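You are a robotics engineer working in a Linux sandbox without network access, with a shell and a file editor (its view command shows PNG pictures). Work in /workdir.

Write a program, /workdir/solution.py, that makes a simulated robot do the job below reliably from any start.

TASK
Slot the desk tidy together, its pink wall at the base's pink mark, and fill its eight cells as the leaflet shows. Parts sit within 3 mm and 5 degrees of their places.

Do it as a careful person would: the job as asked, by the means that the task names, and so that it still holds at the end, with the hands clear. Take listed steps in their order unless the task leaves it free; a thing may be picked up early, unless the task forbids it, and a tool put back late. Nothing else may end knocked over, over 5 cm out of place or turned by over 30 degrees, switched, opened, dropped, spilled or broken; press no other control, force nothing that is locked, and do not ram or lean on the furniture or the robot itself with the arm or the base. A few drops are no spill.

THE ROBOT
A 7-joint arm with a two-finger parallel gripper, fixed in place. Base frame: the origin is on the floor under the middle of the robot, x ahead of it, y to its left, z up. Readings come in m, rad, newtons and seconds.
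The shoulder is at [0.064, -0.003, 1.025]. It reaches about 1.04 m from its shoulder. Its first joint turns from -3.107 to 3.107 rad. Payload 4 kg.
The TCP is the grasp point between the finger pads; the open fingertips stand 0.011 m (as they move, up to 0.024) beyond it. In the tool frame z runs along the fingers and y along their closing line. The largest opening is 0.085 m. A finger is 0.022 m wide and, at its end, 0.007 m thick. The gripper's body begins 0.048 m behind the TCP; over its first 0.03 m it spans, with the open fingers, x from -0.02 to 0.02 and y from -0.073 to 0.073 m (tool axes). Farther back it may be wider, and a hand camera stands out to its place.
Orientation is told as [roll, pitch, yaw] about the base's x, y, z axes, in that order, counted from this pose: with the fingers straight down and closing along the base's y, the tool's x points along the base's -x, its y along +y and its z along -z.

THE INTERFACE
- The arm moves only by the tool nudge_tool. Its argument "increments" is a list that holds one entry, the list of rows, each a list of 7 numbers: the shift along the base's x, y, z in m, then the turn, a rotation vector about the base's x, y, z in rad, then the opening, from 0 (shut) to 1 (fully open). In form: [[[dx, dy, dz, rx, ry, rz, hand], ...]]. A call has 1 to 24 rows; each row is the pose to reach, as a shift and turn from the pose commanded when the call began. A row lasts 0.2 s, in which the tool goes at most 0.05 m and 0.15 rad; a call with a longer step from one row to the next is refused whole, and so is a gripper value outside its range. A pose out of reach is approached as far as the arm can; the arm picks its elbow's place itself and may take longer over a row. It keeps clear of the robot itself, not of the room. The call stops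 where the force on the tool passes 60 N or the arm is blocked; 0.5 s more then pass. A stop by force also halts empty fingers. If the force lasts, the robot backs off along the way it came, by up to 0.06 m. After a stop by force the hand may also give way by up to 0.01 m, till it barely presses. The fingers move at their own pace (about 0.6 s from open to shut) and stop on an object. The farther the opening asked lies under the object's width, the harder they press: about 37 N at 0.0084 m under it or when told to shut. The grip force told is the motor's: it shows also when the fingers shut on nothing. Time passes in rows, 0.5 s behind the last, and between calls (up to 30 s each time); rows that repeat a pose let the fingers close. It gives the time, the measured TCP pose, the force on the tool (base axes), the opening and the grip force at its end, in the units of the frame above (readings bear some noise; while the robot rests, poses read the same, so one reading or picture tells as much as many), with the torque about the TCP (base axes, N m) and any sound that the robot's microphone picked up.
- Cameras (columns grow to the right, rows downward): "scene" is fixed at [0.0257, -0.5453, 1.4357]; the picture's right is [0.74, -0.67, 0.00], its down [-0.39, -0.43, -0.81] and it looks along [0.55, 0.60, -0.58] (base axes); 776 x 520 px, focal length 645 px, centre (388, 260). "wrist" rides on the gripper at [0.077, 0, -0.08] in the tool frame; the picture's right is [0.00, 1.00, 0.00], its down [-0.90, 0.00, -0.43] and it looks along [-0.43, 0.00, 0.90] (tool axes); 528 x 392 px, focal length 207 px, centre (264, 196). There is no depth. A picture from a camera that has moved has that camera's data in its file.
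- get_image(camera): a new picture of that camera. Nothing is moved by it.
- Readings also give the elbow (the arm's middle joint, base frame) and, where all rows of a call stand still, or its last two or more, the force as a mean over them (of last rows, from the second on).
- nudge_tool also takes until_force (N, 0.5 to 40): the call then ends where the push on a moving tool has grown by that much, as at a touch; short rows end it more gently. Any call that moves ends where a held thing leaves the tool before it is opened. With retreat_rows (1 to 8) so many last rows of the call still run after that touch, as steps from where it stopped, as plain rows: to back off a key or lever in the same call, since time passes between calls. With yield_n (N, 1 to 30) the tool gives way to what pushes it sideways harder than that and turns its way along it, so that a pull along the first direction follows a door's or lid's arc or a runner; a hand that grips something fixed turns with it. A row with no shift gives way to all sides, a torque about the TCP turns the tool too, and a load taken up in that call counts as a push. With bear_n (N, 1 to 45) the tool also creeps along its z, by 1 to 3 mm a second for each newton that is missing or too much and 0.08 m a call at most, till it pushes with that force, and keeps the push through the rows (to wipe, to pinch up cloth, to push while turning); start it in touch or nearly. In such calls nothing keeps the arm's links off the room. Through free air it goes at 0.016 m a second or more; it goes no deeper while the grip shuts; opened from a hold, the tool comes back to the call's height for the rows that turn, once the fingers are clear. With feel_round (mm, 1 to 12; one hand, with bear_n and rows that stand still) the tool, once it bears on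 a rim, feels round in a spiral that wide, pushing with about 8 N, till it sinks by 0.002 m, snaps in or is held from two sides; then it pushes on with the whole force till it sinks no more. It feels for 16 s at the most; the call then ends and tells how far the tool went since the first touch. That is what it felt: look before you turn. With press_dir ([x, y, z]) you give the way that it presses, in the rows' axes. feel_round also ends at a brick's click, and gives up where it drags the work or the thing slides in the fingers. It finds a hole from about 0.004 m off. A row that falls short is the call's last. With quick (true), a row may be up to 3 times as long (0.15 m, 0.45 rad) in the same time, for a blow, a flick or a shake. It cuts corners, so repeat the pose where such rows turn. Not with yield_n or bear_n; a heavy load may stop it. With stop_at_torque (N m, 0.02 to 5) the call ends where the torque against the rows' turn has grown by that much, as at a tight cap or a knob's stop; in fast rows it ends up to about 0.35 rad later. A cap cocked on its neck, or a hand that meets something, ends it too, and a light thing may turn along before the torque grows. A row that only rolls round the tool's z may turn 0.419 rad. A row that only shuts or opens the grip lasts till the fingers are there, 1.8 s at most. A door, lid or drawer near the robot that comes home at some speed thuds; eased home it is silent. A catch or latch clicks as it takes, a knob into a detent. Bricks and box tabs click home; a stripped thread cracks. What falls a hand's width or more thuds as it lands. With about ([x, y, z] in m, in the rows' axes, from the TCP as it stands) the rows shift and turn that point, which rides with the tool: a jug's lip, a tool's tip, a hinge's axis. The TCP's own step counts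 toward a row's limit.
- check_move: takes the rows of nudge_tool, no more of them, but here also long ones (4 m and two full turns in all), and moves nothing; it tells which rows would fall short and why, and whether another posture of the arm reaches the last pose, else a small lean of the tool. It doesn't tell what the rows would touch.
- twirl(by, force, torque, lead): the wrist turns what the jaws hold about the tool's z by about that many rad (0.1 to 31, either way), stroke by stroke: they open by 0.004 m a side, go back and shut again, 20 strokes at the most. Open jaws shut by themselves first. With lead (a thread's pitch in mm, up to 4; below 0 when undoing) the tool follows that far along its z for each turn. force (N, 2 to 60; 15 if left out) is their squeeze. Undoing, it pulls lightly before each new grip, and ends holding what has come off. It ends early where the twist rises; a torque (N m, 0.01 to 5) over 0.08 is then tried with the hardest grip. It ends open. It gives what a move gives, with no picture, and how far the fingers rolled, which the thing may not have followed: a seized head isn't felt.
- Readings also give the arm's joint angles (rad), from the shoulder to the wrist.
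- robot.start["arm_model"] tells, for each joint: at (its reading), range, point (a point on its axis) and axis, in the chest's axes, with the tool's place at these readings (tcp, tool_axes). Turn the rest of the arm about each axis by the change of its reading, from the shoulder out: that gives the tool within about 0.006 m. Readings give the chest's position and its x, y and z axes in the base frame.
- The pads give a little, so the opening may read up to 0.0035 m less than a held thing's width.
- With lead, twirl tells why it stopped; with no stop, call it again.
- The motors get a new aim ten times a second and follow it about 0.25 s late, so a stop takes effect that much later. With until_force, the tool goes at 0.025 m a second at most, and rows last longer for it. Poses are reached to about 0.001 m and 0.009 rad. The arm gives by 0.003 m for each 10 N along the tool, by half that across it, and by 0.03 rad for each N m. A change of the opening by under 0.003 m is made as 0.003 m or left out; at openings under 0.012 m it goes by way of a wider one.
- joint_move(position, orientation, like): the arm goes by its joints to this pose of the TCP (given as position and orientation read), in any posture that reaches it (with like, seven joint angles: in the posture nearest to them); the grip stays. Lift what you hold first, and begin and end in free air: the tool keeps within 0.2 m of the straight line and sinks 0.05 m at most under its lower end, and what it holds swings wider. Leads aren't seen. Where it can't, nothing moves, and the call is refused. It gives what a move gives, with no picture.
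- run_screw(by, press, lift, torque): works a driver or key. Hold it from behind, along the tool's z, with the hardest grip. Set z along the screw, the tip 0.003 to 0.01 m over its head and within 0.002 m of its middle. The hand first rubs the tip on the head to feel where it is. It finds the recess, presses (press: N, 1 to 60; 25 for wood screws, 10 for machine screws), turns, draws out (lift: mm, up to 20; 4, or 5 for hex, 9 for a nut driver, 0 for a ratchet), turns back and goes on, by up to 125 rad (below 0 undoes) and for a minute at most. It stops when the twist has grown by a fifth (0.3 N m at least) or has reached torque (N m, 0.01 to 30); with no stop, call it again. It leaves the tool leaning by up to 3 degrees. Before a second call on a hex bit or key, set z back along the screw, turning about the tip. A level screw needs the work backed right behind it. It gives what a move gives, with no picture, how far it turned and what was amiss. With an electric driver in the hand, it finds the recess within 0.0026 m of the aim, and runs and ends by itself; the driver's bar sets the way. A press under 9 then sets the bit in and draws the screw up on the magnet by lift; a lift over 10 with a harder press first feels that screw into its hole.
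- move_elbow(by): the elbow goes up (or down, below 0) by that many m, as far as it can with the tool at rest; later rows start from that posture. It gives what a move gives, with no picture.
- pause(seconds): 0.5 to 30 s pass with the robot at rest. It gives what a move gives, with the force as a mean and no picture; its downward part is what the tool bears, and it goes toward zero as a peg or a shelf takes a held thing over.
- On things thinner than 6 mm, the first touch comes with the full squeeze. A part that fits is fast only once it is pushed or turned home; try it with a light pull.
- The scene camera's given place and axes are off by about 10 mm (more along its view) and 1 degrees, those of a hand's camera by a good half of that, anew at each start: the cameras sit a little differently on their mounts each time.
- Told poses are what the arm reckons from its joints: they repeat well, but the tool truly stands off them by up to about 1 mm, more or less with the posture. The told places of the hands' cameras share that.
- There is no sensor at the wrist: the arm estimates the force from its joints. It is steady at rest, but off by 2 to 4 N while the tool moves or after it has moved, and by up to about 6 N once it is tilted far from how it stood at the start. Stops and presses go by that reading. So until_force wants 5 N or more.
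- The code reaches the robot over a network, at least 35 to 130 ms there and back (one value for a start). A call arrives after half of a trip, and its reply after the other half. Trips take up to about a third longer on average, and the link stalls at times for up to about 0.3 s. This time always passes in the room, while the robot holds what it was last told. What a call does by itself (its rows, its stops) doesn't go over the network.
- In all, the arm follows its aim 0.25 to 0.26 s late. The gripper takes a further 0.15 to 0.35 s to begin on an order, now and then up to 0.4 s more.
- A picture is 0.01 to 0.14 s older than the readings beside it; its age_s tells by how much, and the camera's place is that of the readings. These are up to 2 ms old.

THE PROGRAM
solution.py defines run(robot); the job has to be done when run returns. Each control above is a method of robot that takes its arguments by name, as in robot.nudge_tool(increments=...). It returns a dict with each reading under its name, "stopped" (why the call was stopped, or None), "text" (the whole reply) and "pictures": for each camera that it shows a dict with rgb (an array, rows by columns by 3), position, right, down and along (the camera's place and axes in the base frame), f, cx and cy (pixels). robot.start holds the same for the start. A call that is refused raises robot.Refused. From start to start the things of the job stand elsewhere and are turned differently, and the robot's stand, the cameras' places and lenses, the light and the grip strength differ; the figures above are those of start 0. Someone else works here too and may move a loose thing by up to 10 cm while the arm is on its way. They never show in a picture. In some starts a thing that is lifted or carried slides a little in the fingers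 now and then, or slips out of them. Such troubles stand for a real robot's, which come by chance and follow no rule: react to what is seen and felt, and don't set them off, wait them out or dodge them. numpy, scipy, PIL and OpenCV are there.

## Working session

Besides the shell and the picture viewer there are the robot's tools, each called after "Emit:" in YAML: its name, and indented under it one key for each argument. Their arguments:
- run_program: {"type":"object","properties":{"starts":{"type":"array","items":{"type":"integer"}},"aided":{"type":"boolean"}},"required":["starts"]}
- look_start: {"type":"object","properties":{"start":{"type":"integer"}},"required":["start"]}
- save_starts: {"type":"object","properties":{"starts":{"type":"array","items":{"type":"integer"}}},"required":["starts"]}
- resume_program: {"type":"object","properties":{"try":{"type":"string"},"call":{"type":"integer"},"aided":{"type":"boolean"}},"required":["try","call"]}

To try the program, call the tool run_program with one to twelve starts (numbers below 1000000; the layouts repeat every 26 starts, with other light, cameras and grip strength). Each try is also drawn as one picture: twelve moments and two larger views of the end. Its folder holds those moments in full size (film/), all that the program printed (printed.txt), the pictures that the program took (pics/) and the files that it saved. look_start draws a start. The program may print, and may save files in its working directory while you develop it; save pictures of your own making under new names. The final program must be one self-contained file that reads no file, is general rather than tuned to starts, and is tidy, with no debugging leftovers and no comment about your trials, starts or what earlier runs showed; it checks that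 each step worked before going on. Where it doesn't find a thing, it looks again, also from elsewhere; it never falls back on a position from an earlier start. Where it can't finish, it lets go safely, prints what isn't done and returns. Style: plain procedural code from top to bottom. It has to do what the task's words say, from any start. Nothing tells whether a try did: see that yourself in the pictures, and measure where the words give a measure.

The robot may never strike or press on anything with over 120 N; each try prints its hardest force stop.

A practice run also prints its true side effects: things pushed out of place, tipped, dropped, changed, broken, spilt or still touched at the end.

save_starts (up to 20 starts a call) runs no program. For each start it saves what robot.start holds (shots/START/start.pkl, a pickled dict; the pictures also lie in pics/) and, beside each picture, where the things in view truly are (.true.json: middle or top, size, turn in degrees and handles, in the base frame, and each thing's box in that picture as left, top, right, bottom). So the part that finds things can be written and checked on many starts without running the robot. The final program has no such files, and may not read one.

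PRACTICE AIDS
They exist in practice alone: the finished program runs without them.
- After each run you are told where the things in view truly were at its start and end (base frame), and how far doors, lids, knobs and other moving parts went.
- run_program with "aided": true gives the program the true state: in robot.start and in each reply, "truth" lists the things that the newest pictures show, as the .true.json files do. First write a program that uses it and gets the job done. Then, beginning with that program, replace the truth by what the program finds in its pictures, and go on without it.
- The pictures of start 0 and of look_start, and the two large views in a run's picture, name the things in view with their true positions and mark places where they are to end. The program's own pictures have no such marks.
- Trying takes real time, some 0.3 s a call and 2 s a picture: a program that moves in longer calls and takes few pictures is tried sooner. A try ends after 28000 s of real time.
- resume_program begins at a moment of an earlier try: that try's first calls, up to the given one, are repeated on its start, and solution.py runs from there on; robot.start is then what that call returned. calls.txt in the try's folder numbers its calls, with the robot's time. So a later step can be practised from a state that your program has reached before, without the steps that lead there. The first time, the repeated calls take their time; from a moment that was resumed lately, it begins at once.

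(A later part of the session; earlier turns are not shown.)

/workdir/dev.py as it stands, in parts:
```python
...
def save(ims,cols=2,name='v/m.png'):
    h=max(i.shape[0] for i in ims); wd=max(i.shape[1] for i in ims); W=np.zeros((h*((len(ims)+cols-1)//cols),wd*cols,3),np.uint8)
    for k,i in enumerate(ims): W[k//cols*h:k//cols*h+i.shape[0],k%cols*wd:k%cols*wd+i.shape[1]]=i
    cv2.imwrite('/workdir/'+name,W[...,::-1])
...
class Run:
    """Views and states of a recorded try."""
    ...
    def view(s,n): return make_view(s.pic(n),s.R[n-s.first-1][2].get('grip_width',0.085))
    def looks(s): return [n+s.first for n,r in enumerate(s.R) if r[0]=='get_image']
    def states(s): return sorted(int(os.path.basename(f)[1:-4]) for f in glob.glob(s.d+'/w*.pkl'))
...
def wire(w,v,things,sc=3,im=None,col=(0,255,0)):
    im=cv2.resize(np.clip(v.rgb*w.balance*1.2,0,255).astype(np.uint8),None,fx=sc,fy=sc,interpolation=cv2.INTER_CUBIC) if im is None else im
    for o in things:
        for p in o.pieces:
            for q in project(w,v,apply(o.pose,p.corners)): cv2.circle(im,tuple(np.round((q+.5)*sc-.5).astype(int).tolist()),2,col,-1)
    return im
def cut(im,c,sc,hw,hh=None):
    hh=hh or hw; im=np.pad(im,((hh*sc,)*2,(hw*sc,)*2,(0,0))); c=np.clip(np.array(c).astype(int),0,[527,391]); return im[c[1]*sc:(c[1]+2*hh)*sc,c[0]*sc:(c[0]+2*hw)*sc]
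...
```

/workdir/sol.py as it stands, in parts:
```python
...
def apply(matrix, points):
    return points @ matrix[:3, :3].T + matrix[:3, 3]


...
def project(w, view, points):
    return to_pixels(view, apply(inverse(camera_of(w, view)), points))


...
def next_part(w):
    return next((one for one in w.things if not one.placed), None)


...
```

Emit:
run_program:
  starts: [300,301,302,303,304,305,306,307,308,309,310,311]

```text
start 300: the program ran to its end; ended at 806 s after 370 calls; force stops 0; side effects: none; picture: runs/033_start300/film.png
truly, at the start (base frame, m): long pink wall middle [0.61, 0.345, 0.77], turned -90.0 degrees; long yellow wall middle [0.66, 0.345, 0.776], turned -90.0 degrees; long teal wall middle [0.71, 0.345, 0.782], turned -90.0 degrees; white cross wall middle [0.66, -0.125, 0.779], turned -90.0 degrees; white cross wall middle [0.66, -0.175, 0.779], turned -90.0 degrees; white cross wall middle [0.66, -0.225, 0.779], turned -90.0 degrees; white cross wall middle [0.66, -0.275, 0.779], turned -90.0 degrees; white cross wall middle [0.66, -0.325, 0.779], turned -90.0 degrees; green glue bottle middle [0.4, -0.288, 0.797], turned 180.0 degrees; orange crayon box middle [0.364, 0.261, 0.758], turned -32.0 degrees; purple glitter tube middle [0.441, 0.314, 0.796], turned -20.0 degrees; blue chalk box middle [0.441, -0.355, 0.793], turned 41.0 degrees; red poster paint pot middle [0.395, -0.211, 0.776], turned 19.0 degrees; black clip box middle [0.561, -0.156, 0.782], turned -79.0 degrees; yellow poster paint pot middle [0.489, 0.42, 0.782], turned -81.0 degrees; teal glue stick middle [0.525, 0.279, 0.787], turned 44.0 degrees
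truly, at the end (base frame, m): long pink wall middle [0.539, 0.061, 0.776], turned -89.0 degrees; long yellow wall middle [0.587, 0.062, 0.782], turned -89.0 degrees; long teal wall middle [0.635, 0.062, 0.788], turned -89.0 degrees; white cross wall middle [0.587, 0.062, 0.794], turned -89.0 degrees; white cross wall middle [0.586, 0.158, 0.794], turned -89.0 degrees; white cross wall middle [0.665, -0.218, 0.765], turned -93.0 degrees; white cross wall middle [0.71, 0.024, 0.779], turned 0.0 degrees; white cross wall middle [0.657, 0.249, 0.779], turned -90.0 degrees; green glue bottle middle [0.4, -0.288, 0.797], turned 180.0 degrees; orange crayon box middle [0.364, 0.261, 0.758], turned -32.0 degrees; purple glitter tube middle [0.443, 0.314, 0.796], turned -20.0 degrees; blue chalk box middle [0.45, -0.354, 0.793], turned 42.0 degrees; red poster paint pot middle [0.395, -0.211, 0.776], turned 19.0 degrees; black clip box middle [0.568, -0.154, 0.782], turned -79.0 degrees; yellow poster paint pot middle [0.489, 0.421, 0.782], turned -80.0 degrees; teal glue stick middle [0.527, 0.28, 0.787], turned 45.0 degrees
Setback: the cross wall 3 slipped out of the fingers.
Setback: the cross wall 3 is not where it was.
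Setback: the cross wall 3 is not where it was.
Setback: there is no room to take the cross wall 3.
Setback: there is no room to take the cross wall 3.
Setback: there is no room to take the cross wall 3.
Setback: there is no room to take the cross wall 3.
Setback: there is no room to take the cross wall 3.
Setback: there is no room to take the cross wall 3.
Setback: there is no room to take the cross wall 3.
Setback: there is no room to take the cross wall 3.
Setback: there is no room to take the cross wall 3.
Setback: there is no room to take the cross wall 3.
Setback: there is no room to take the cross wall 3.
Not in place: cross wall 3, cross wall 4, cross wall 5, green bottle, orange box, purple tube, blue box, black box, red pot, yellow pot, teal stick.

start 301: the program ran to its end; ended at 714 s after 403 calls; force stops 0; side effects: none; picture: runs/033_start301/film.png
truly, at the start (base frame, m): long pink wall middle [0.61, 0.445, 0.77], turned -90.0 degrees; long yellow wall middle [0.66, 0.445, 0.776], turned -90.0 degrees; long teal wall middle [0.71, 0.445, 0.782], turned -90.0 degrees; white cross wall middle [0.66, -0.025, 0.779], turned -90.0 degrees; white cross wall middle [0.66, -0.075, 0.779], turned -90.0 degrees; white cross wall middle [0.66, -0.125, 0.779], turned -90.0 degrees; white cross wall middle [0.66, -0.175, 0.779], turned -90.0 degrees; white cross wall middle [0.66, -0.225, 0.779], turned -90.0 degrees; green glue bottle middle [0.335, 0.04, 0.758], turned -91.0 degrees; orange crayon box middle [0.561, 0.464, 0.796], turned 155.0 degrees; purple glitter tube middle [0.433, 0.505, 0.796], turned -36.0 degrees; blue chalk box middle [0.448, -0.234, 0.793], turned -76.0 degrees; red poster paint pot middle [0.433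, -0.158, 0.782], turned 26.0 degrees; black clip box middle [0.454, -0.019, 0.782], turned 43.0 degrees; yellow poster paint pot middle [0.451, 0.389, 0.782], turned -170.0 degrees; teal glue stick middle [0.534, 0.34, 0.787], turned 134.0 degrees
truly, at the end (base frame, m): long pink wall middle [0.533, 0.161, 0.776], turned -90.0 degrees; long yellow wall middle [0.581, 0.161, 0.782], turned -90.0 degrees; long teal wall middle [0.629, 0.161, 0.788], turned -90.0 degrees; white cross wall middle [0.581, 0.161, 0.794], turned -90.0 degrees; white cross wall middle [0.581, 0.256, 0.794], turned -90.0 degrees; white cross wall middle [0.582, 0.064, 0.794], turned -90.0 degrees; white cross wall middle [0.581, 0.209, 0.794], turned -90.0 degrees; white cross wall middle [0.581, 0.113, 0.794], turned -90.0 degrees; green glue bottle middle [0.605, 0.232, 0.818], turned 89.0 degrees; orange crayon box middle [0.606, 0.185, 0.811], turned -179.0 degrees; purple glitter tube middle [0.606, 0.136, 0.811], turned -34.0 degrees; blue chalk box middle [0.606, 0.09, 0.808], turned 90.0 degrees; red poster paint pot middle [0.558, 0.232, 0.797], turned 1.0 degrees; black clip box middle [0.559, 0.184, 0.797], turned 90.0 degrees; yellow poster paint pot middle [0.558, 0.137, 0.797], turned -166.0 degrees; teal glue stick middle [0.558, 0.089, 0.802], turned 132.0 degrees
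The desk tidy is put together and filled.

start 302: the program ran to its end; ended at 670 s after 377 calls; force stops 0; side effects: none; picture: runs/033_start302/film.png
truly, at the start (base frame, m): long pink wall middle [0.61, 0.395, 0.77], turned -90.0 degrees; long yellow wall middle [0.66, 0.395, 0.776], turned -90.0 degrees; long teal wall middle [0.71, 0.395, 0.782], turned -90.0 degrees; white cross wall middle [0.66, -0.075, 0.779], turned -90.0 degrees; white cross wall middle [0.66, -0.125, 0.779], turned -90.0 degrees; white cross wall middle [0.66, -0.175, 0.779], turned -90.0 degrees; white cross wall middle [0.66, -0.225, 0.779], turned -90.0 degrees; white cross wall middle [0.66, -0.275, 0.779], turned -90.0 degrees; green glue bottle middle [0.436, 0.001, 0.803], turned -21.0 degrees; orange crayon box middle [0.378, 0.395, 0.79], turned 81.0 degrees; purple glitter tube middle [0.486, 0.423, 0.796], turned 92.0 degrees; blue chalk box middle [0.438, -0.277, 0.793], turned -108.0 degrees; red poster paint pot middle [0.456, -0.164, 0.782], turned 32.0 degrees; black clip box middle [0.4, -0.087, 0.779], turned -15.0 degrees; yellow poster paint pot middle [0.506, 0.316, 0.782], turned 27.0 degrees; teal glue stick middle [0.373, 0.291, 0.781], turned 5.0 degrees
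truly, at the end (base frame, m): long pink wall middle [0.535, 0.111, 0.776], turned -90.0 degrees; long yellow wall middle [0.583, 0.111, 0.782], turned -90.0 degrees; long teal wall middle [0.631, 0.111, 0.788], turned -90.0 degrees; white cross wall middle [0.583, 0.111, 0.794], turned -90.0 degrees; white cross wall middle [0.582, 0.207, 0.794], turned -90.0 degrees; white cross wall middle [0.583, 0.015, 0.794], turned -90.0 degrees; white cross wall middle [0.583, 0.159, 0.794], turned -90.0 degrees; white cross wall middle [0.583, 0.063, 0.794], turned -90.0 degrees; green glue bottle middle [0.606, 0.183, 0.818], turned -12.0 degrees; orange crayon box middle [0.607, 0.135, 0.811], turned 90.0 degrees; purple glitter tube middle [0.607, 0.088, 0.811], turned 98.0 degrees; blue chalk box middle [0.608, 0.039, 0.808], turned 0.0 degrees; red poster paint pot middle [0.559, 0.183, 0.797], turned -176.0 degrees; black clip box middle [0.56, 0.135, 0.797], turned 0.0 degrees; yellow poster paint pot middle [0.559, 0.087, 0.797], turned 39.0 degrees; teal glue stick middle [0.559, 0.039, 0.802], turned -80.0 degrees
The desk tidy is put together and filled.

start 303: the program ran to its end; ended at 764 s after 417 calls; force stops 0; side effects: none; picture: runs/033_start303/film.png
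truly, at the start (base frame, m): long pink wall middle [0.61, 0.445, 0.77], turned -90.0 degrees; long yellow wall middle [0.66, 0.445, 0.776], turned -90.0 degrees; long teal wall middle [0.71, 0.445, 0.782], turned -90.0 degrees; white cross wall middle [0.66, -0.025, 0.779], turned -90.0 degrees; white cross wall middle [0.66, -0.075, 0.779], turned -90.0 degrees; white cross wall middle [0.66, -0.125, 0.779], turned -90.0 degrees; white cross wall middle [0.66, -0.175, 0.779], turned -90.0 degrees; white cross wall middle [0.66, -0.225, 0.779], turned -90.0 degrees; green glue bottle middle [0.397, -0.155, 0.797], turned 34.0 degrees; orange crayon box middle [0.432, 0.448, 0.796], turned -35.0 degrees; purple glitter tube middle [0.478, 0.36, 0.796], turned 139.0 degrees; blue chalk box middle [0.647, -0.286, 0.79], turned -47.0 degrees; red poster paint pot middle [0.526, -0.019, 0.782], turned 44.0 degrees; black clip box middle [0.564, -0.185, 0.782], turned -169.0 degrees; yellow poster paint pot middle [0.444, 0.514, 0.782], turned 84.0 degrees; teal glue stick middle [0.532, 0.417, 0.787], turned 3.0 degrees
truly, at the end (base frame, m): long pink wall middle [0.534, 0.159, 0.776], turned -90.0 degrees; long yellow wall middle [0.582, 0.159, 0.782], turned -90.0 degrees; long teal wall middle [0.63, 0.159, 0.788], turned -90.0 degrees; white cross wall middle [0.582, 0.159, 0.794], turned -90.0 degrees; white cross wall middle [0.582, 0.255, 0.794], turned -90.0 degrees; white cross wall middle [0.582, 0.063, 0.794], turned -90.0 degrees; white cross wall middle [0.582, 0.207, 0.794], turned -90.0 degrees; white cross wall middle [0.582, 0.111, 0.794], turned -90.0 degrees; green glue bottle middle [0.606, 0.23, 0.818], turned 64.0 degrees; orange crayon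 box middle [0.607, 0.184, 0.811], turned 0.0 degrees; purple glitter tube middle [0.605, 0.135, 0.811], turned 153.0 degrees; blue chalk box middle [0.606, 0.088, 0.808], turned 90.0 degrees; red poster paint pot middle [0.557, 0.231, 0.797], turned -138.0 degrees; black clip box middle [0.559, 0.183, 0.797], turned 180.0 degrees; yellow poster paint pot middle [0.558, 0.135, 0.797], turned 81.0 degrees; teal glue stick middle [0.559, 0.088, 0.802], turned -4.0 degrees
Setback: the blue box does not go in.
The desk tidy is put together and filled.

start 304: the program ran to its end; ended at 727 s after 404 calls; force stops 0; side effects: none; picture: runs/033_start304/film.png
truly, at the start (base frame, m): long pink wall middle [0.56, 0.395, 0.77], turned -90.0 degrees; long yellow wall middle [0.61, 0.395, 0.776], turned -90.0 degrees; long teal wall middle [0.66, 0.395, 0.782], turned -90.0 degrees; white cross wall middle [0.61, -0.075, 0.779], turned -90.0 degrees; white cross wall middle [0.61, -0.125, 0.779], turned -90.0 degrees; white cross wall middle [0.61, -0.175, 0.779], turned -90.0 degrees; white cross wall middle [0.61, -0.225, 0.779], turned -90.0 degrees; white cross wall middle [0.61, -0.275, 0.779], turned -90.0 degrees; green glue bottle middle [0.445, -0.096, 0.803], turned -111.0 degrees; orange crayon box middle [0.501, 0.416, 0.796], turned 9.0 degrees; purple glitter tube middle [0.315, 0.474, 0.758], turned 91.0 degrees; blue chalk box middle [0.535, -0.369, 0.787], turned -120.0 degrees; red poster paint pot middle [0.347, -0.239, 0.776], turned -6.0 degrees; black clip box middle [0.383, -0.007, 0.782], turned 177.0 degrees; yellow poster paint pot middle [0.382, 0.341, 0.782], turned -50.0 degrees; teal glue stick middle [0.509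, 0.298, 0.787], turned 89.0 degrees
truly, at the end (base frame, m): long pink wall middle [0.484, 0.111, 0.776], turned -90.0 degrees; long yellow wall middle [0.532, 0.111, 0.782], turned -90.0 degrees; long teal wall middle [0.58, 0.11, 0.788], turned -90.0 degrees; white cross wall middle [0.532, 0.111, 0.794], turned -90.0 degrees; white cross wall middle [0.532, 0.207, 0.794], turned -90.0 degrees; white cross wall middle [0.532, 0.015, 0.794], turned -90.0 degrees; white cross wall middle [0.532, 0.158, 0.794], turned -90.0 degrees; white cross wall middle [0.531, 0.063, 0.794], turned -90.0 degrees; green glue bottle middle [0.555, 0.182, 0.818], turned -88.0 degrees; orange crayon box middle [0.557, 0.135, 0.811], turned 90.0 degrees; purple glitter tube middle [0.555, 0.087, 0.811], turned -96.0 degrees; blue chalk box middle [0.556, 0.039, 0.808], turned 0.0 degrees; red poster paint pot middle [0.508, 0.182, 0.797], turned 163.0 degrees; black clip box middle [0.508, 0.135, 0.797], turned -180.0 degrees; yellow poster paint pot middle [0.508, 0.087, 0.797], turned -6.0 degrees; teal glue stick middle [0.508, 0.038, 0.802], turned 100.0 degrees
The desk tidy is put together and filled.

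start 305: the program ran to its end; ended at 723 s after 391 calls; force stops 0; side effects: none; picture: runs/033_start305/film.png
truly, at the start (base frame, m): long pink wall middle [0.66, 0.345, 0.77], turned -90.0 degrees; long yellow wall middle [0.71, 0.345, 0.776], turned -90.0 degrees; long teal wall middle [0.76, 0.345, 0.782], turned -90.0 degrees; white cross wall middle [0.71, -0.125, 0.779], turned -90.0 degrees; white cross wall middle [0.71, -0.175, 0.779], turned -90.0 degrees; white cross wall middle [0.71, -0.225, 0.779], turned -90.0 degrees; white cross wall middle [0.71, -0.275, 0.779], turned -90.0 degrees; white cross wall middle [0.71, -0.325, 0.779], turned -90.0 degrees; green glue bottle middle [0.524, -0.249, 0.803], turned -4.0 degrees; orange crayon box middle [0.438, 0.326, 0.79], turned -37.0 degrees; purple glitter tube middle [0.609, 0.317, 0.796], turned -40.0 degrees; blue chalk box middle [0.615, -0.422, 0.787], turned 13.0 degrees; red poster paint pot middle [0.457, -0.132, 0.776], turned -59.0 degrees; black clip box middle [0.588, -0.271, 0.782], turned 151.0 degrees; yellow poster paint pot middle [0.411, 0.428, 0.758], turned -90.0 degrees; teal glue stick middle [0.555, 0.224, 0.787], turned 77.0 degrees
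truly, at the end (base frame, m): long pink wall middle [0.584, 0.06, 0.776], turned -90.0 degrees; long yellow wall middle [0.632, 0.06, 0.782], turned -90.0 degrees; long teal wall middle [0.68, 0.06, 0.788], turned 90.0 degrees; white cross wall middle [0.633, 0.06, 0.794], turned -90.0 degrees; white cross wall middle [0.632, 0.156, 0.794], turned -90.0 degrees; white cross wall middle [0.633, -0.036, 0.794], turned -90.0 degrees; white cross wall middle [0.632, 0.108, 0.794], turned -90.0 degrees; white cross wall middle [0.632, 0.012, 0.794], turned -90.0 degrees; green glue bottle middle [0.656, 0.132, 0.818], turned 37.0 degrees; orange crayon box middle [0.657, 0.085, 0.811], turned 0.0 degrees; purple glitter tube middle [0.657, 0.036, 0.811], turned -15.0 degrees; blue chalk box middle [0.657, -0.012, 0.808], turned 0.0 degrees; red poster paint pot middle [0.608, 0.132, 0.797], turned 89.0 degrees; black clip box middle [0.609, 0.084, 0.797], turned -180.0 degrees; yellow poster paint pot middle [0.608, 0.036, 0.797], turned 180.0 degrees; teal glue stick middle [0.609, -0.012, 0.802], turned 93.0 degrees
The desk tidy is put together and filled.

start 306: the program ran to its end; ended at 669 s after 373 calls; force stops 0; side effects: none; picture: runs/033_start306/film.png
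truly, at the start (base frame, m): long pink wall middle [0.56, 0.295, 0.77], turned -90.0 degrees; long yellow wall middle [0.61, 0.295, 0.776], turned -90.0 degrees; long teal wall middle [0.66, 0.295, 0.782], turned -90.0 degrees; white cross wall middle [0.61, -0.175, 0.779], turned -90.0 degrees; white cross wall middle [0.61, -0.225, 0.779], turned -90.0 degrees; white cross wall middle [0.61, -0.275, 0.779], turned -90.0 degrees; white cross wall middle [0.61, -0.325, 0.779], turned -90.0 degrees; white cross wall middle [0.61, -0.375, 0.779], turned -90.0 degrees; green glue bottle middle [0.386, -0.155, 0.803], turned 14.0 degrees; orange crayon box middle [0.523, 0.178, 0.796], turned -176.0 degrees; purple glitter tube middle [0.34, 0.223, 0.79], turned -62.0 degrees; blue chalk box middle [0.406, -0.464, 0.787], turned -167.0 degrees; red poster paint pot middle [0.341, -0.09, 0.776], turned 45.0 degrees; black clip box middle [0.421, -0.273, 0.782], turned -169.0 degrees; yellow poster paint pot middle [0.517, 0.324, 0.782], turned -159.0 degrees; teal glue stick middle [0.381, 0.359, 0.787], turned 71.0 degrees
truly, at the end (base frame, m): long pink wall middle [0.484, 0.009, 0.776], turned -90.0 degrees; long yellow wall middle [0.532, 0.01, 0.782], turned -90.0 degrees; long teal wall middle [0.58, 0.01, 0.788], turned -90.0 degrees; white cross wall middle [0.533, 0.01, 0.794], turned -90.0 degrees; white cross wall middle [0.532, 0.106, 0.794], turned -90.0 degrees; white cross wall middle [0.533, -0.087, 0.794], turned -90.0 degrees; white cross wall middle [0.532, 0.058, 0.794], turned -90.0 degrees; white cross wall middle [0.532, -0.039, 0.794], turned -90.0 degrees; green glue bottle middle [0.556, 0.082, 0.818], turned 49.0 degrees; orange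 crayon box middle [0.556, 0.034, 0.811], turned -90.0 degrees; purple glitter tube middle [0.556, -0.015, 0.811], turned -156.0 degrees; blue chalk box middle [0.557, -0.064, 0.808], turned -180.0 degrees; red poster paint pot middle [0.509, 0.081, 0.797], turned -168.0 degrees; black clip box middle [0.509, 0.033, 0.797], turned -90.0 degrees; yellow poster paint pot middle [0.508, -0.014, 0.797], turned -145.0 degrees; teal glue stick middle [0.508, -0.063, 0.802], turned 65.0 degrees
The desk tidy is put together and filled.

start 307: the program ran to its end; ended at 832 s after 446 calls; force stops 0; side effects: none; picture: runs/033_start307/film.png
truly, at the start (base frame, m): long pink wall middle [0.66, 0.345, 0.77], turned -90.0 degrees; long yellow wall middle [0.71, 0.345, 0.776], turned -90.0 degrees; long teal wall middle [0.76, 0.345, 0.782], turned -90.0 degrees; white cross wall middle [0.71, -0.125, 0.779], turned -90.0 degrees; white cross wall middle [0.71, -0.175, 0.779], turned -90.0 degrees; white cross wall middle [0.71, -0.225, 0.779], turned -90.0 degrees; white cross wall middle [0.71, -0.275, 0.779], turned -90.0 degrees; white cross wall middle [0.71, -0.325, 0.779], turned -90.0 degrees; green glue bottle middle [0.392, -0.119, 0.758], turned 93.0 degrees; orange crayon box middle [0.488, 0.297, 0.796], turned 46.0 degrees; purple glitter tube middle [0.601, 0.422, 0.796], turned -40.0 degrees; blue chalk box middle [0.57, -0.302, 0.793], turned -73.0 degrees; red poster paint pot middle [0.444, -0.25, 0.776], turned 45.0 degrees; black clip box middle [0.594, -0.147, 0.782], turned -92.0 degrees; yellow poster paint pot middle [0.621, 0.274, 0.782], turned 80.0 degrees; teal glue stick middle [0.575, 0.216, 0.787], turned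 -10.0 degrees
truly, at the end (base frame, m): long pink wall middle [0.584, 0.06, 0.776], turned -90.0 degrees; long yellow wall middle [0.632, 0.06, 0.782], turned -90.0 degrees; long teal wall middle [0.68, 0.06, 0.788], turned 90.0 degrees; white cross wall middle [0.632, 0.06, 0.794], turned -90.0 degrees; white cross wall middle [0.632, 0.156, 0.794], turned -90.0 degrees; white cross wall middle [0.632, -0.036, 0.794], turned -90.0 degrees; white cross wall middle [0.632, 0.108, 0.794], turned -90.0 degrees; white cross wall middle [0.632, 0.012, 0.794], turned -90.0 degrees; green glue bottle middle [0.657, 0.132, 0.818], turned -107.0 degrees; orange crayon box middle [0.657, 0.084, 0.811], turned 90.0 degrees; purple glitter tube middle [0.656, 0.036, 0.811], turned -24.0 degrees; blue chalk box middle [0.656, -0.012, 0.808], turned -90.0 degrees; red poster paint pot middle [0.609, 0.132, 0.797], turned 74.0 degrees; black clip box middle [0.609, 0.084, 0.797], turned -90.0 degrees; yellow poster paint pot middle [0.608, 0.036, 0.797], turned 103.0 degrees; teal glue stick middle [0.609, -0.011, 0.802], turned -74.0 degrees
Setback: the teal wall slipped out of the fingers.
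Setback: the black box slipped out of the fingers.
The desk tidy is put together and filled.

start 308: the program ran to its end; ended at 663 s after 277 calls; force stops 0; side effects: none; picture: runs/033_start308/film.png
truly, at the start (base frame, m): long pink wall middle [0.56, 0.345, 0.77], turned -90.0 degrees; long yellow wall middle [0.61, 0.345, 0.776], turned -90.0 degrees; long teal wall middle [0.66, 0.345, 0.782], turned -90.0 degrees; white cross wall middle [0.61, -0.125, 0.779], turned -90.0 degrees; white cross wall middle [0.61, -0.175, 0.779], turned -90.0 degrees; white cross wall middle [0.61, -0.225, 0.779], turned -90.0 degrees; white cross wall middle [0.61, -0.275, 0.779], turned -90.0 degrees; white cross wall middle [0.61, -0.325, 0.779], turned -90.0 degrees; green glue bottle middle [0.377, -0.06, 0.803], turned 52.0 degrees; orange crayon box middle [0.384, 0.265, 0.796], turned -156.0 degrees; purple glitter tube middle [0.507, 0.291, 0.796], turned -149.0 degrees; blue chalk box middle [0.566, -0.419, 0.787], turned 114.0 degrees; red poster paint pot middle [0.423, -0.145, 0.782], turned 87.0 degrees; black clip box middle [0.507, -0.284, 0.782], turned -117.0 degrees; yellow poster paint pot middle [0.429, 0.425, 0.782], turned 83.0 degrees; teal glue stick middle [0.349, 0.333, 0.781], turned -37.0 degrees
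truly, at the end (base frame, m): long pink wall middle [0.486, 0.06, 0.776], turned -90.0 degrees; long yellow wall middle [0.533, 0.06, 0.782], turned -90.0 degrees; long teal wall middle [0.574, 0.068, 0.764], turned -90.0 degrees; white cross wall middle [0.61, -0.125, 0.779], turned -90.0 degrees; white cross wall middle [0.61, -0.175, 0.779], turned -90.0 degrees; white cross wall middle [0.61, -0.225, 0.779], turned -90.0 degrees; white cross wall middle [0.61, -0.275, 0.779], turned -90.0 degrees; white cross wall middle [0.61, -0.325, 0.779], turned -90.0 degrees; green glue bottle middle [0.377, -0.06, 0.803], turned 52.0 degrees; orange crayon box middle [0.384, 0.265, 0.796], turned -156.0 degrees; purple glitter tube middle [0.507, 0.291, 0.796], turned -149.0 degrees; blue chalk box middle [0.566, -0.419, 0.787], turned 114.0 degrees; red poster paint pot middle [0.423, -0.145, 0.782], turned 87.0 degrees; black clip box middle [0.507, -0.284, 0.782], turned -117.0 degrees; yellow poster paint pot middle [0.429, 0.425, 0.782], turned 83.0 degrees; teal glue stick middle [0.349, 0.333, 0.781], turned -37.0 degrees
Setback: the teal wall slipped out of the fingers.
Setback: there is no room to take the teal wall.
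Setback: there is no room to take the teal wall.
Setback: there is no room to take the teal wall.
Setback: there is no room to take the teal wall.
Setback: there is no room to take the teal wall.
Setback: there is no room to take the teal wall.
Setback: there is no room to take the teal wall.
Setback: there is no room to take the teal wall.
Setback: there is no room to take the teal wall.
Setback: there is no room to take the teal wall.
Setback: there is no room to take the teal wall.
Setback: there is no room to take the teal wall.
Setback: there is no room to take the teal wall.
Setback: there is no room to take the teal wall.
Not in place: teal wall, cross wall 1, cross wall 2, cross wall 3, cross wall 4, cross wall 5, green bottle, orange box, purple tube, blue box, black box, red pot, yellow pot, teal stick.

start 309: the program ran to its end; ended at 843 s after 470 calls; force stops 0; side effects: none; picture: runs/033_start309/film.png
truly, at the start (base frame, m): long pink wall middle [0.66, 0.395, 0.77], turned -90.0 degrees; long yellow wall middle [0.71, 0.395, 0.776], turned -90.0 degrees; long teal wall middle [0.76, 0.395, 0.782], turned -90.0 degrees; white cross wall middle [0.71, -0.075, 0.779], turned -90.0 degrees; white cross wall middle [0.71, -0.125, 0.779], turned -90.0 degrees; white cross wall middle [0.71, -0.175, 0.779], turned -90.0 degrees; white cross wall middle [0.71, -0.225, 0.779], turned -90.0 degrees; white cross wall middle [0.71, -0.275, 0.779], turned -90.0 degrees; green glue bottle middle [0.589, -0.144, 0.803], turned 169.0 degrees; orange crayon box middle [0.621, 0.374, 0.796], turned -84.0 degrees; purple glitter tube middle [0.506, 0.451, 0.796], turned 140.0 degrees; blue chalk box middle [0.401, -0.279, 0.758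], turned -112.0 degrees; red poster paint pot middle [0.507, -0.148, 0.782], turned -111.0 degrees; black clip box middle [0.461, -0.223, 0.78], turned 162.0 degrees; yellow poster paint pot middle [0.613, 0.266, 0.782], turned -111.0 degrees; teal glue stick middle [0.484, 0.274, 0.787], turned 33.0 degrees
truly, at the end (base frame, m): long pink wall middle [0.584, 0.11, 0.776], turned -90.0 degrees; long yellow wall middle [0.632, 0.11, 0.782], turned -90.0 degrees; long teal wall middle [0.68, 0.11, 0.788], turned -90.0 degrees; white cross wall middle [0.632, 0.11, 0.794], turned -90.0 degrees; white cross wall middle [0.632, 0.206, 0.794], turned -90.0 degrees; white cross wall middle [0.633, 0.014, 0.794], turned -90.0 degrees; white cross wall middle [0.632, 0.158, 0.794], turned -90.0 degrees; white cross wall middle [0.632, 0.062, 0.794], turned -90.0 degrees; green glue bottle middle [0.655, 0.181, 0.818], turned -163.0 degrees; orange crayon box middle [0.657, 0.134, 0.811], turned 0.0 degrees; purple glitter tube middle [0.656, 0.086, 0.811], turned 156.0 degrees; blue chalk box middle [0.656, 0.038, 0.808], turned -180.0 degrees; red poster paint pot middle [0.609, 0.182, 0.797], turned -138.0 degrees; black clip box middle [0.61, 0.133, 0.797], turned -180.0 degrees; yellow poster paint pot middle [0.608, 0.086, 0.797], turned -99.0 degrees; teal glue stick middle [0.608, 0.038, 0.802], turned -31.0 degrees
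Setback: the pink wall is not where it was.
Setback: the arm stopped short.
The desk tidy is put together and filled.

start 310: the program ran to its end; ended at 856 s after 422 calls; force stops 0; side effects: none; picture: runs/033_start310/film.png
truly, at the start (base frame, m): long pink wall middle [0.66, 0.445, 0.77], turned -90.0 degrees; long yellow wall middle [0.71, 0.445, 0.776], turned -90.0 degrees; long teal wall middle [0.76, 0.445, 0.782], turned -90.0 degrees; white cross wall middle [0.71, -0.025, 0.779], turned -90.0 degrees; white cross wall middle [0.71, -0.075, 0.779], turned -90.0 degrees; white cross wall middle [0.71, -0.125, 0.779], turned -90.0 degrees; white cross wall middle [0.71, -0.175, 0.779], turned -90.0 degrees; white cross wall middle [0.71, -0.225, 0.779], turned -90.0 degrees; green glue bottle middle [0.488, -0.186, 0.803], turned -163.0 degrees; orange crayon box middle [0.436, 0.437, 0.79], turned -96.0 degrees; purple glitter tube middle [0.608, 0.477, 0.796], turned 154.0 degrees; blue chalk box middle [0.607, -0.202, 0.793], turned 176.0 degrees; red poster paint pot middle [0.521, -0.068, 0.782], turned 88.0 degrees; black clip box middle [0.601, -0.127, 0.782], turned -62.0 degrees; yellow poster paint pot middle [0.605, 0.415, 0.782], turned -23.0 degrees; teal glue stick middle [0.499, 0.338, 0.787], turned -169.0 degrees
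truly, at the end (base frame, m): long pink wall middle [0.585, 0.159, 0.776], turned -90.0 degrees; long yellow wall middle [0.633, 0.159, 0.782], turned -90.0 degrees; long teal wall middle [0.681, 0.159, 0.788], turned -90.0 degrees; white cross wall middle [0.633, 0.159, 0.794], turned -90.0 degrees; white cross wall middle [0.633, 0.255, 0.794], turned -90.0 degrees; white cross wall middle [0.633, 0.063, 0.794], turned -90.0 degrees; white cross wall middle [0.712, -0.143, 0.765], turned -78.0 degrees; white cross wall middle [0.71, -0.225, 0.779], turned -90.0 degrees; green glue bottle middle [0.488, -0.186, 0.803], turned -163.0 degrees; orange crayon box middle [0.436, 0.437, 0.79], turned -96.0 degrees; purple glitter tube middle [0.608, 0.477, 0.796], turned 154.0 degrees; blue chalk box middle [0.607, -0.202, 0.793], turned 176.0 degrees; red poster paint pot middle [0.521, -0.068, 0.782], turned 88.0 degrees; black clip box middle [0.601, -0.127, 0.782], turned -62.0 degrees; yellow poster paint pot middle [0.605, 0.415, 0.782], turned -23.0 degrees; teal glue stick middle [0.499, 0.338, 0.787], turned -169.0 degrees
Setback: the cross wall 4 slipped out of the fingers.
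Setback: the fingers did not get hold of the cross wall 4.
Setback: the cross wall 4 is not where it was.
Setback: the cross wall 4 is not where it was.
Setback: there is no room to take the cross wall 4.
Setback: the cross wall 4 is not where it was.
Setback: the cross wall 4 is not where it was.
Setback: there is no room to take the cross wall 4.
Setback: the fingers did not get hold of the cross wall 4.
Setback: the fingers did not get hold of the cross wall 4.
Setback: there is no room to take the cross wall 4.
Setback: there is no room to take the cross wall 4.
Setback: there is no room to take the cross wall 4.
Setback: there is no room to take the cross wall 4.
Setback: there is no room to take the cross wall 4.
Not in place: cross wall 4, cross wall 5, green bottle, orange box, purple tube, blue box, black box, red pot, yellow pot, teal stick.

start 311: the program ran to its end; ended at 1059 s after 496 calls; force stops 0; side effects: none; picture: runs/033_start311/film.png
truly, at the start (base frame, m): long pink wall middle [0.56, 0.345, 0.77], turned -90.0 degrees; long yellow wall middle [0.61, 0.345, 0.776], turned -90.0 degrees; long teal wall middle [0.66, 0.345, 0.782], turned -90.0 degrees; white cross wall middle [0.61, -0.125, 0.779], turned -90.0 degrees; white cross wall middle [0.61, -0.175, 0.779], turned -90.0 degrees; white cross wall middle [0.61, -0.225, 0.779], turned -90.0 degrees; white cross wall middle [0.61, -0.275, 0.779], turned -90.0 degrees; white cross wall middle [0.61, -0.325, 0.779], turned -90.0 degrees; green glue bottle middle [0.503, -0.257, 0.803], turned -176.0 degrees; orange crayon box middle [0.506, 0.397, 0.796], turned 140.0 degrees; purple glitter tube middle [0.383, 0.403, 0.796], turned 14.0 degrees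; blue chalk box middle [0.427, -0.424, 0.787], turned 98.0 degrees; red poster paint pot middle [0.345, -0.214, 0.776], turned 10.0 degrees; black clip box middle [0.448, -0.151, 0.782], turned -123.0 degrees; yellow poster paint pot middle [0.385, 0.341, 0.782], turned 171.0 degrees; teal glue stick middle [0.306, 0.243, 0.756], turned 89.0 degrees
truly, at the end (base frame, m): long pink wall middle [0.484, 0.06, 0.776], turned -90.0 degrees; long yellow wall middle [0.532, 0.06, 0.782], turned -90.0 degrees; long teal wall middle [0.58, 0.059, 0.788], turned -90.0 degrees; white cross wall middle [0.622, -0.155, 0.765], turned -138.0 degrees; white cross wall middle [0.615, -0.206, 0.778], turned -103.0 degrees; white cross wall middle [0.613, -0.248, 0.783], turned -90.0 degrees; white cross wall middle [0.61, -0.276, 0.78], turned -90.0 degrees; white cross wall middle [0.61, -0.325, 0.779], turned -90.0 degrees; green glue bottle middle [0.503, -0.257, 0.803], turned -176.0 degrees; orange crayon box middle [0.458, 0.439, 0.796], turned 113.0 degrees; purple glitter tube middle [0.383, 0.403, 0.796], turned 14.0 degrees; blue chalk box middle [0.427, -0.424, 0.787], turned 98.0 degrees; red poster paint pot middle [0.345, -0.214, 0.776], turned 10.0 degrees; black clip box middle [0.448, -0.151, 0.782], turned -123.0 degrees; yellow poster paint pot middle [0.385, 0.341, 0.782], turned 171.0 degrees; teal glue stick middle [0.306, 0.243, 0.756], turned 89.0 degrees
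Setback: the cross wall 1 slipped out of the fingers.
Setback: the cross wall 3 slipped out of the fingers.
Setback: the cross wall 2 slipped out of the fingers.
Setback: the cross wall 1 is not where it was.
Setback: the cross wall 1 is not where it was.
Setback: the cross wall 1 is not where it was.
Setback: the cross wall 1 is not where it was.
Setback: the cross wall 1 is not where it was.
Setback: the fingers did not get hold of the cross wall 2.
Setback: the cross wall 1 is not where it was.
Setback: the orange box slipped out of the fingers.
Setback: there is no room to take the cross wall 1.
Setback: there is no room to take the cross wall 1.
Setback: the cross wall 1 is not where it was.
Not in place: cross wall 1, cross wall 2, cross wall 3, cross wall 4, cross wall 5, green bottle, orange box, purple tube, blue box, black box, red pot, yellow pot, teal stick.
```

```bash
cd /workdir && for s in 300 308; do echo "#### $s"; grep -v "tidy 0\|misfit\|refind\|RECOVER" runs/033_start$s/log.txt | awk '/slipped/&&!f{f=1} f' | cut -c1-170 | head -62; done
```

```text
#### 300
 148    SETBACK the cross wall 3 slipped out of the fingers
 151 == ADVANCE cross wall 3 t 269.8 cpu 40
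 151  SURVEY cross wall 3
 161    search cross wall 3 [0.25, 0.23, 0.23, 0.22, 0.2, 0.13, 0.02, 0.01]
 161    hunt cross wall 3 [0.36, 0.24, 0.18, 0.17]
 161   located cross wall 3 [ 665.  -242.8  789.7] 
 161 == ADVANCE cross wall 3 t 287.5 cpu 47
 161  pick cross wall 3 at [ 664.3 -223.   762.7] grip [40.2 -0.  72.8] lean 14 spin 12 open 0.029 ('move', [486.0, -230.0, 746.0], 0) handtilt 17
 164   loose cross wall 3 0.6 [   0.    -1.6    1.5   -2.3  -12.9 -178. ] 
 164   SETBACK the cross wall 3 is not where it was
 167 == ADVANCE cross wall 3 t 305.1 cpu 50
 167  SURVEY cross wall 3
 177    search cross wall 3 [0.21, 0.21, 0.21, 0.2, 0.08, 0.07, 0.07, 0.07]
 177    hunt cross wall 3 [0.74, 0.73, 0.73, 0.25]
 177   located cross wall 3 [ 665.4 -249.4  783.2] 
 177 == ADVANCE cross wall 3 t 323.0 cpu 59
 177  pick cross wall 5 at [ 659.7 -324.8  746.2] grip [-2.5  0.  62.1] lean 14 spin 0 open 0.026 ('move', [654.0, 246.0, 746.0], 0) handtilt 14
 180   loose cross wall 5 0.85 [ 0.3  0.4  0.1  0.  -0.  -0.1] 
 182   loose cross wall 5 0.8 [ 0.1  0.   0.1  0.  -0.   0. ] 
 183  drive True touch 9 miss [-0.5 -0.1  0.1] [-0.  -0.   0.1] F [-1.4  0.4  1. ] w 0.0255
 184  grip True 0.0061 27.3
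 187  held 0.71 [ 0.5  0.  -0.3  0.  -0.  -0. ] 
 190   STOP stopped in row 10: the force on the tool changed by as much as was asked; the commanded pose now lies on the row's line, as far along as the tool got
 190  drive False touch 7 miss [0.5 0.1 8.1] [-0.  -0.   0.2] F [-1.7 -0.8  1.4] w 0.0061
 191 == ADVANCE cross wall 3 t 366.0 cpu 65
 191  pick cross wall 4 at [ 659.8 -274.6  747. ] grip [29.1  0.  66.6] lean 44 spin -5 open 0.028 ('move', [710.0, 22.0, 746.0], 0) handtilt 56
 194   loose cross wall 4 0.62 [-1.  -2.5 -0.  -0.   0.1 -0.9] 
 196   loose cross wall 4 0.35 [ 1.3  0.1 -0.4  0.  -0.   0.4] 
 197  drive True touch 9 miss [-0.1  0.4  0. ] [ 0.  -0.1 -0. ] F [-1.7  0.1  1. ] w 0.0289
 200  grip False 0.0141 28.3
 201  drive True touch 20 miss [ 0.2 -0.  -0.2] [-0.  -0.2 -0. ] F [-0.9  1.7 -2.1] w 0.0061
 202  grip True 0.0061 26.9
 204  held 0.84 [-0.5  0.  -0.  -0.   0.  -0. ] 
 207   STOP stopped in row 21: the force on the tool changed by as much as was asked; the commanded pose now lies on the row's line, as far along as the tool got
 207  drive False touch 7 miss [ 0.5  0.3 12.2] [ 0.3  0.1 -0.2] F [-0.5  1.3  1.9] w 0.0061
 208 == ADVANCE cross wall 3 t 403.4 cpu 68
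 208  pick cross wall 3 at [ 664.2 -222.5  763.3] grip [-2.5  0.  62.1] lean 14 spin -9 open 0.029 ('move', [514.0, -286.0, 746.0], 0) handtilt 9
 211   loose cross wall 3 0.07 [  0.7  20.    4.   -3.4 -52.5 171.7] 
 211   SETBACK the cross wall 3 is not where it was
 214 == ADVANCE cross wall 3 t 413.7 cpu 69
 214  SURVEY cross wall 3
 224    search cross wall 3 [0.19, 0.18, 0.18, 0.08, 0.08, 0.04, 0.02, 0.01]
 224    hunt cross wall 3 [0.74, 0.74, 0.72, 0.72]
 224   located cross wall 3 [ 664.7 -217.5  766.6] 
 224 == ADVANCE cross wall 3 t 431.0 cpu 77
 224  SETBACK there is no room to take the cross wall 3
 227 == ADVANCE cross wall 3 t 449.2 cpu 81
 227  SURVEY cross wall 3
 237    search cross wall 3 [0.2, 0.2, 0.19, 0.18, 0.11, 0.08, 0.08, 0.07]
 237    hunt cross wall 3 [0.82, 0.81, 0.35, 0.21]
 237   located cross wall 3 [ 664.6 -217.5  766.1] 
 237 == ADVANCE cross wall 3 t 465.7 cpu 90
 237  SETBACK there is no room to take the cross wall 3
 240 == ADVANCE cross wall 3 t 483.5 cpu 93
 240  SURVEY cross wall 3
 250    search cross wall 3 [0.19, 0.18, 0.18, 0.17, 0.09, 0.04, 0.02, 0.01]
 250    hunt cross wall 3 [0.81, 0.81, 0.81, 0.26]
 250   located cross wall 3 [ 664.8 -217.5  766. ] 
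 250 == ADVANCE cross wall 3 t 499.9 cpu 101
 250  SETBACK there is no room to take the cross wall 3
 253 == ADVANCE cross wall 3 t 516.9 cpu 104
 253  SURVEY cross wall 3
#### 308
  79    SETBACK the teal wall slipped out of the fingers
  82 == ADVANCE teal wall t 167.0 cpu 34
  82  SURVEY teal wall
  92    search teal wall [0.14, 0.09, 0.04, 0.01, 0.01]
  92    hunt teal wall [0.81, 0.81, 0.81, 0.81]
  92   located teal wall [574.   67.7 764.3] 
  92 == ADVANCE teal wall t 183.9 cpu 42
  92  SETBACK there is no room to take the teal wall
  95 == ADVANCE teal wall t 200.6 cpu 46
  95  SURVEY teal wall
 105    search teal wall [0.16, 0.14, 0.04, 0.02, 0.02]
 105    hunt teal wall [0.81, 0.81, 0.81, 0.69]
 105   located teal wall [574.1  67.7 764.2] 
 105 == ADVANCE teal wall t 216.6 cpu 53
 105  SETBACK there is no room to take the teal wall
 108 == ADVANCE teal wall t 232.1 cpu 56
 108  SURVEY teal wall
 118    search teal wall [0.15, 0.14, 0.12, 0.03, 0.01]
 118    hunt teal wall [0.81, 0.81, 0.81, 0.77]
 118   located teal wall [574.1  67.7 764.1] 
 118 == ADVANCE teal wall t 248.1 cpu 64
 118  SETBACK there is no room to take the teal wall
 121 == ADVANCE teal wall t 264.4 cpu 67
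 121  SURVEY teal wall
 131    search teal wall [0.16, 0.14, 0.03, 0.03, 0.01]
 131    hunt teal wall [0.78, 0.78, 0.78, 0.78]
 131   located teal wall [574.   67.8 764.1] 
 131 == ADVANCE teal wall t 280.4 cpu 76
 131  SETBACK there is no room to take the teal wall
 134 == ADVANCE teal wall t 296.8 cpu 79
 134  SURVEY teal wall
 144    search teal wall [0.19, 0.15, 0.04, 0.03, 0.01]
 144    hunt teal wall [0.78, 0.78, 0.78, 0.78]
 144   located teal wall [574.1  67.7 764. ] 
 144 == ADVANCE teal wall t 312.9 cpu 88
 144  SETBACK there is no room to take the teal wall
 147 == ADVANCE teal wall t 330.2 cpu 91
 147  SURVEY teal wall
 157    search teal wall [0.14, 0.14, 0.14, 0.1, 0.03]
 157    hunt teal wall [0.78, 0.78, 0.78, 0.78]
 157   located teal wall [574.1  67.8 764.2] 
 157 == ADVANCE teal wall t 346.4 cpu 100
 157  SETBACK there is no room to take the teal wall
 160 == ADVANCE teal wall t 363.4 cpu 103
 160  SURVEY teal wall
 170    search teal wall [0.19, 0.17, 0.17, 0.03, 0.01]
 170    hunt teal wall [0.81, 0.81, 0.81, 0.81]
 170   located teal wall [574.1  67.8 764.4] 
 170 == ADVANCE teal wall t 379.4 cpu 113
 170  SETBACK there is no room to take the teal wall
 173 == ADVANCE teal wall t 396.8 cpu 116
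 173  SURVEY teal wall
 183    search teal wall [0.14, 0.11, 0.0, 0.0, 0.0]
 183    hunt teal wall [0.82, 0.82, 0.82, 0.82]
 183   located teal wall [573.9  67.8 764.3] 
 183 == ADVANCE teal wall t 412.9 cpu 126
 183  SETBACK there is no room to take the teal wall
 186 == ADVANCE teal wall t 431.5 cpu 129
 186  SURVEY teal wall
 196    search teal wall [0.16, 0.15, 0.13, 0.04, 0.01]
 196    hunt teal wall [0.79, 0.79, 0.79, 0.79]
 196   located teal wall [574.   67.7 764.2] 
```

```bash
cd /workdir && cat > u3.py <<'E'
from dev import *
ims=[]
for s in sys.argv[1:]:
    s,n=s.split(':'); r=Run(glob.glob(f'runs/*{s}')[-1]); n=int(n)
    w=r.w([k for k in r.states() if k>=n][0]); o=next_part(w); L=[k for k in r.looks() if k<=n][-4:]
    for k in (L[0],L[1],L[3]):
        v=r.view(k); p=o.pose if o.pose is not None else o.last_seen
        im=wire(w,v,[o] if o.pose is not None else [],sc=2); ims.append(cut(im,project(w,v,apply(p,o.middle)),2,120,85))
save(ims,3)
E
for s in 300 308 310 311; do grep "located" runs/033_start$s/log.txt | sed -n 17,19p; done
```

```text
 161   located cross wall 3 [ 665.  -242.8  789.7] 
 177   located cross wall 3 [ 665.4 -249.4  783.2] 
 224   located cross wall 3 [ 664.7 -217.5  766.6] 
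  92   located teal wall [574.   67.7 764.3] 
 105   located teal wall [574.1  67.7 764.2] 
 118   located teal wall [574.1  67.7 764.1] 
 192   located cross wall 4 [ 710.4 -136.2  779.1] 
 216   located cross wall 4 [ 711.5 -135.4  778.3] 
 232   located cross wall 4 [ 710.9 -137.3  780.5] 
 115   located cross wall 1 [ 616.7 -149.2  783. ] 
 136   located cross wall 3 [ 613.3 -248.6  783. ] 
 161   located cross wall 2 None 
```

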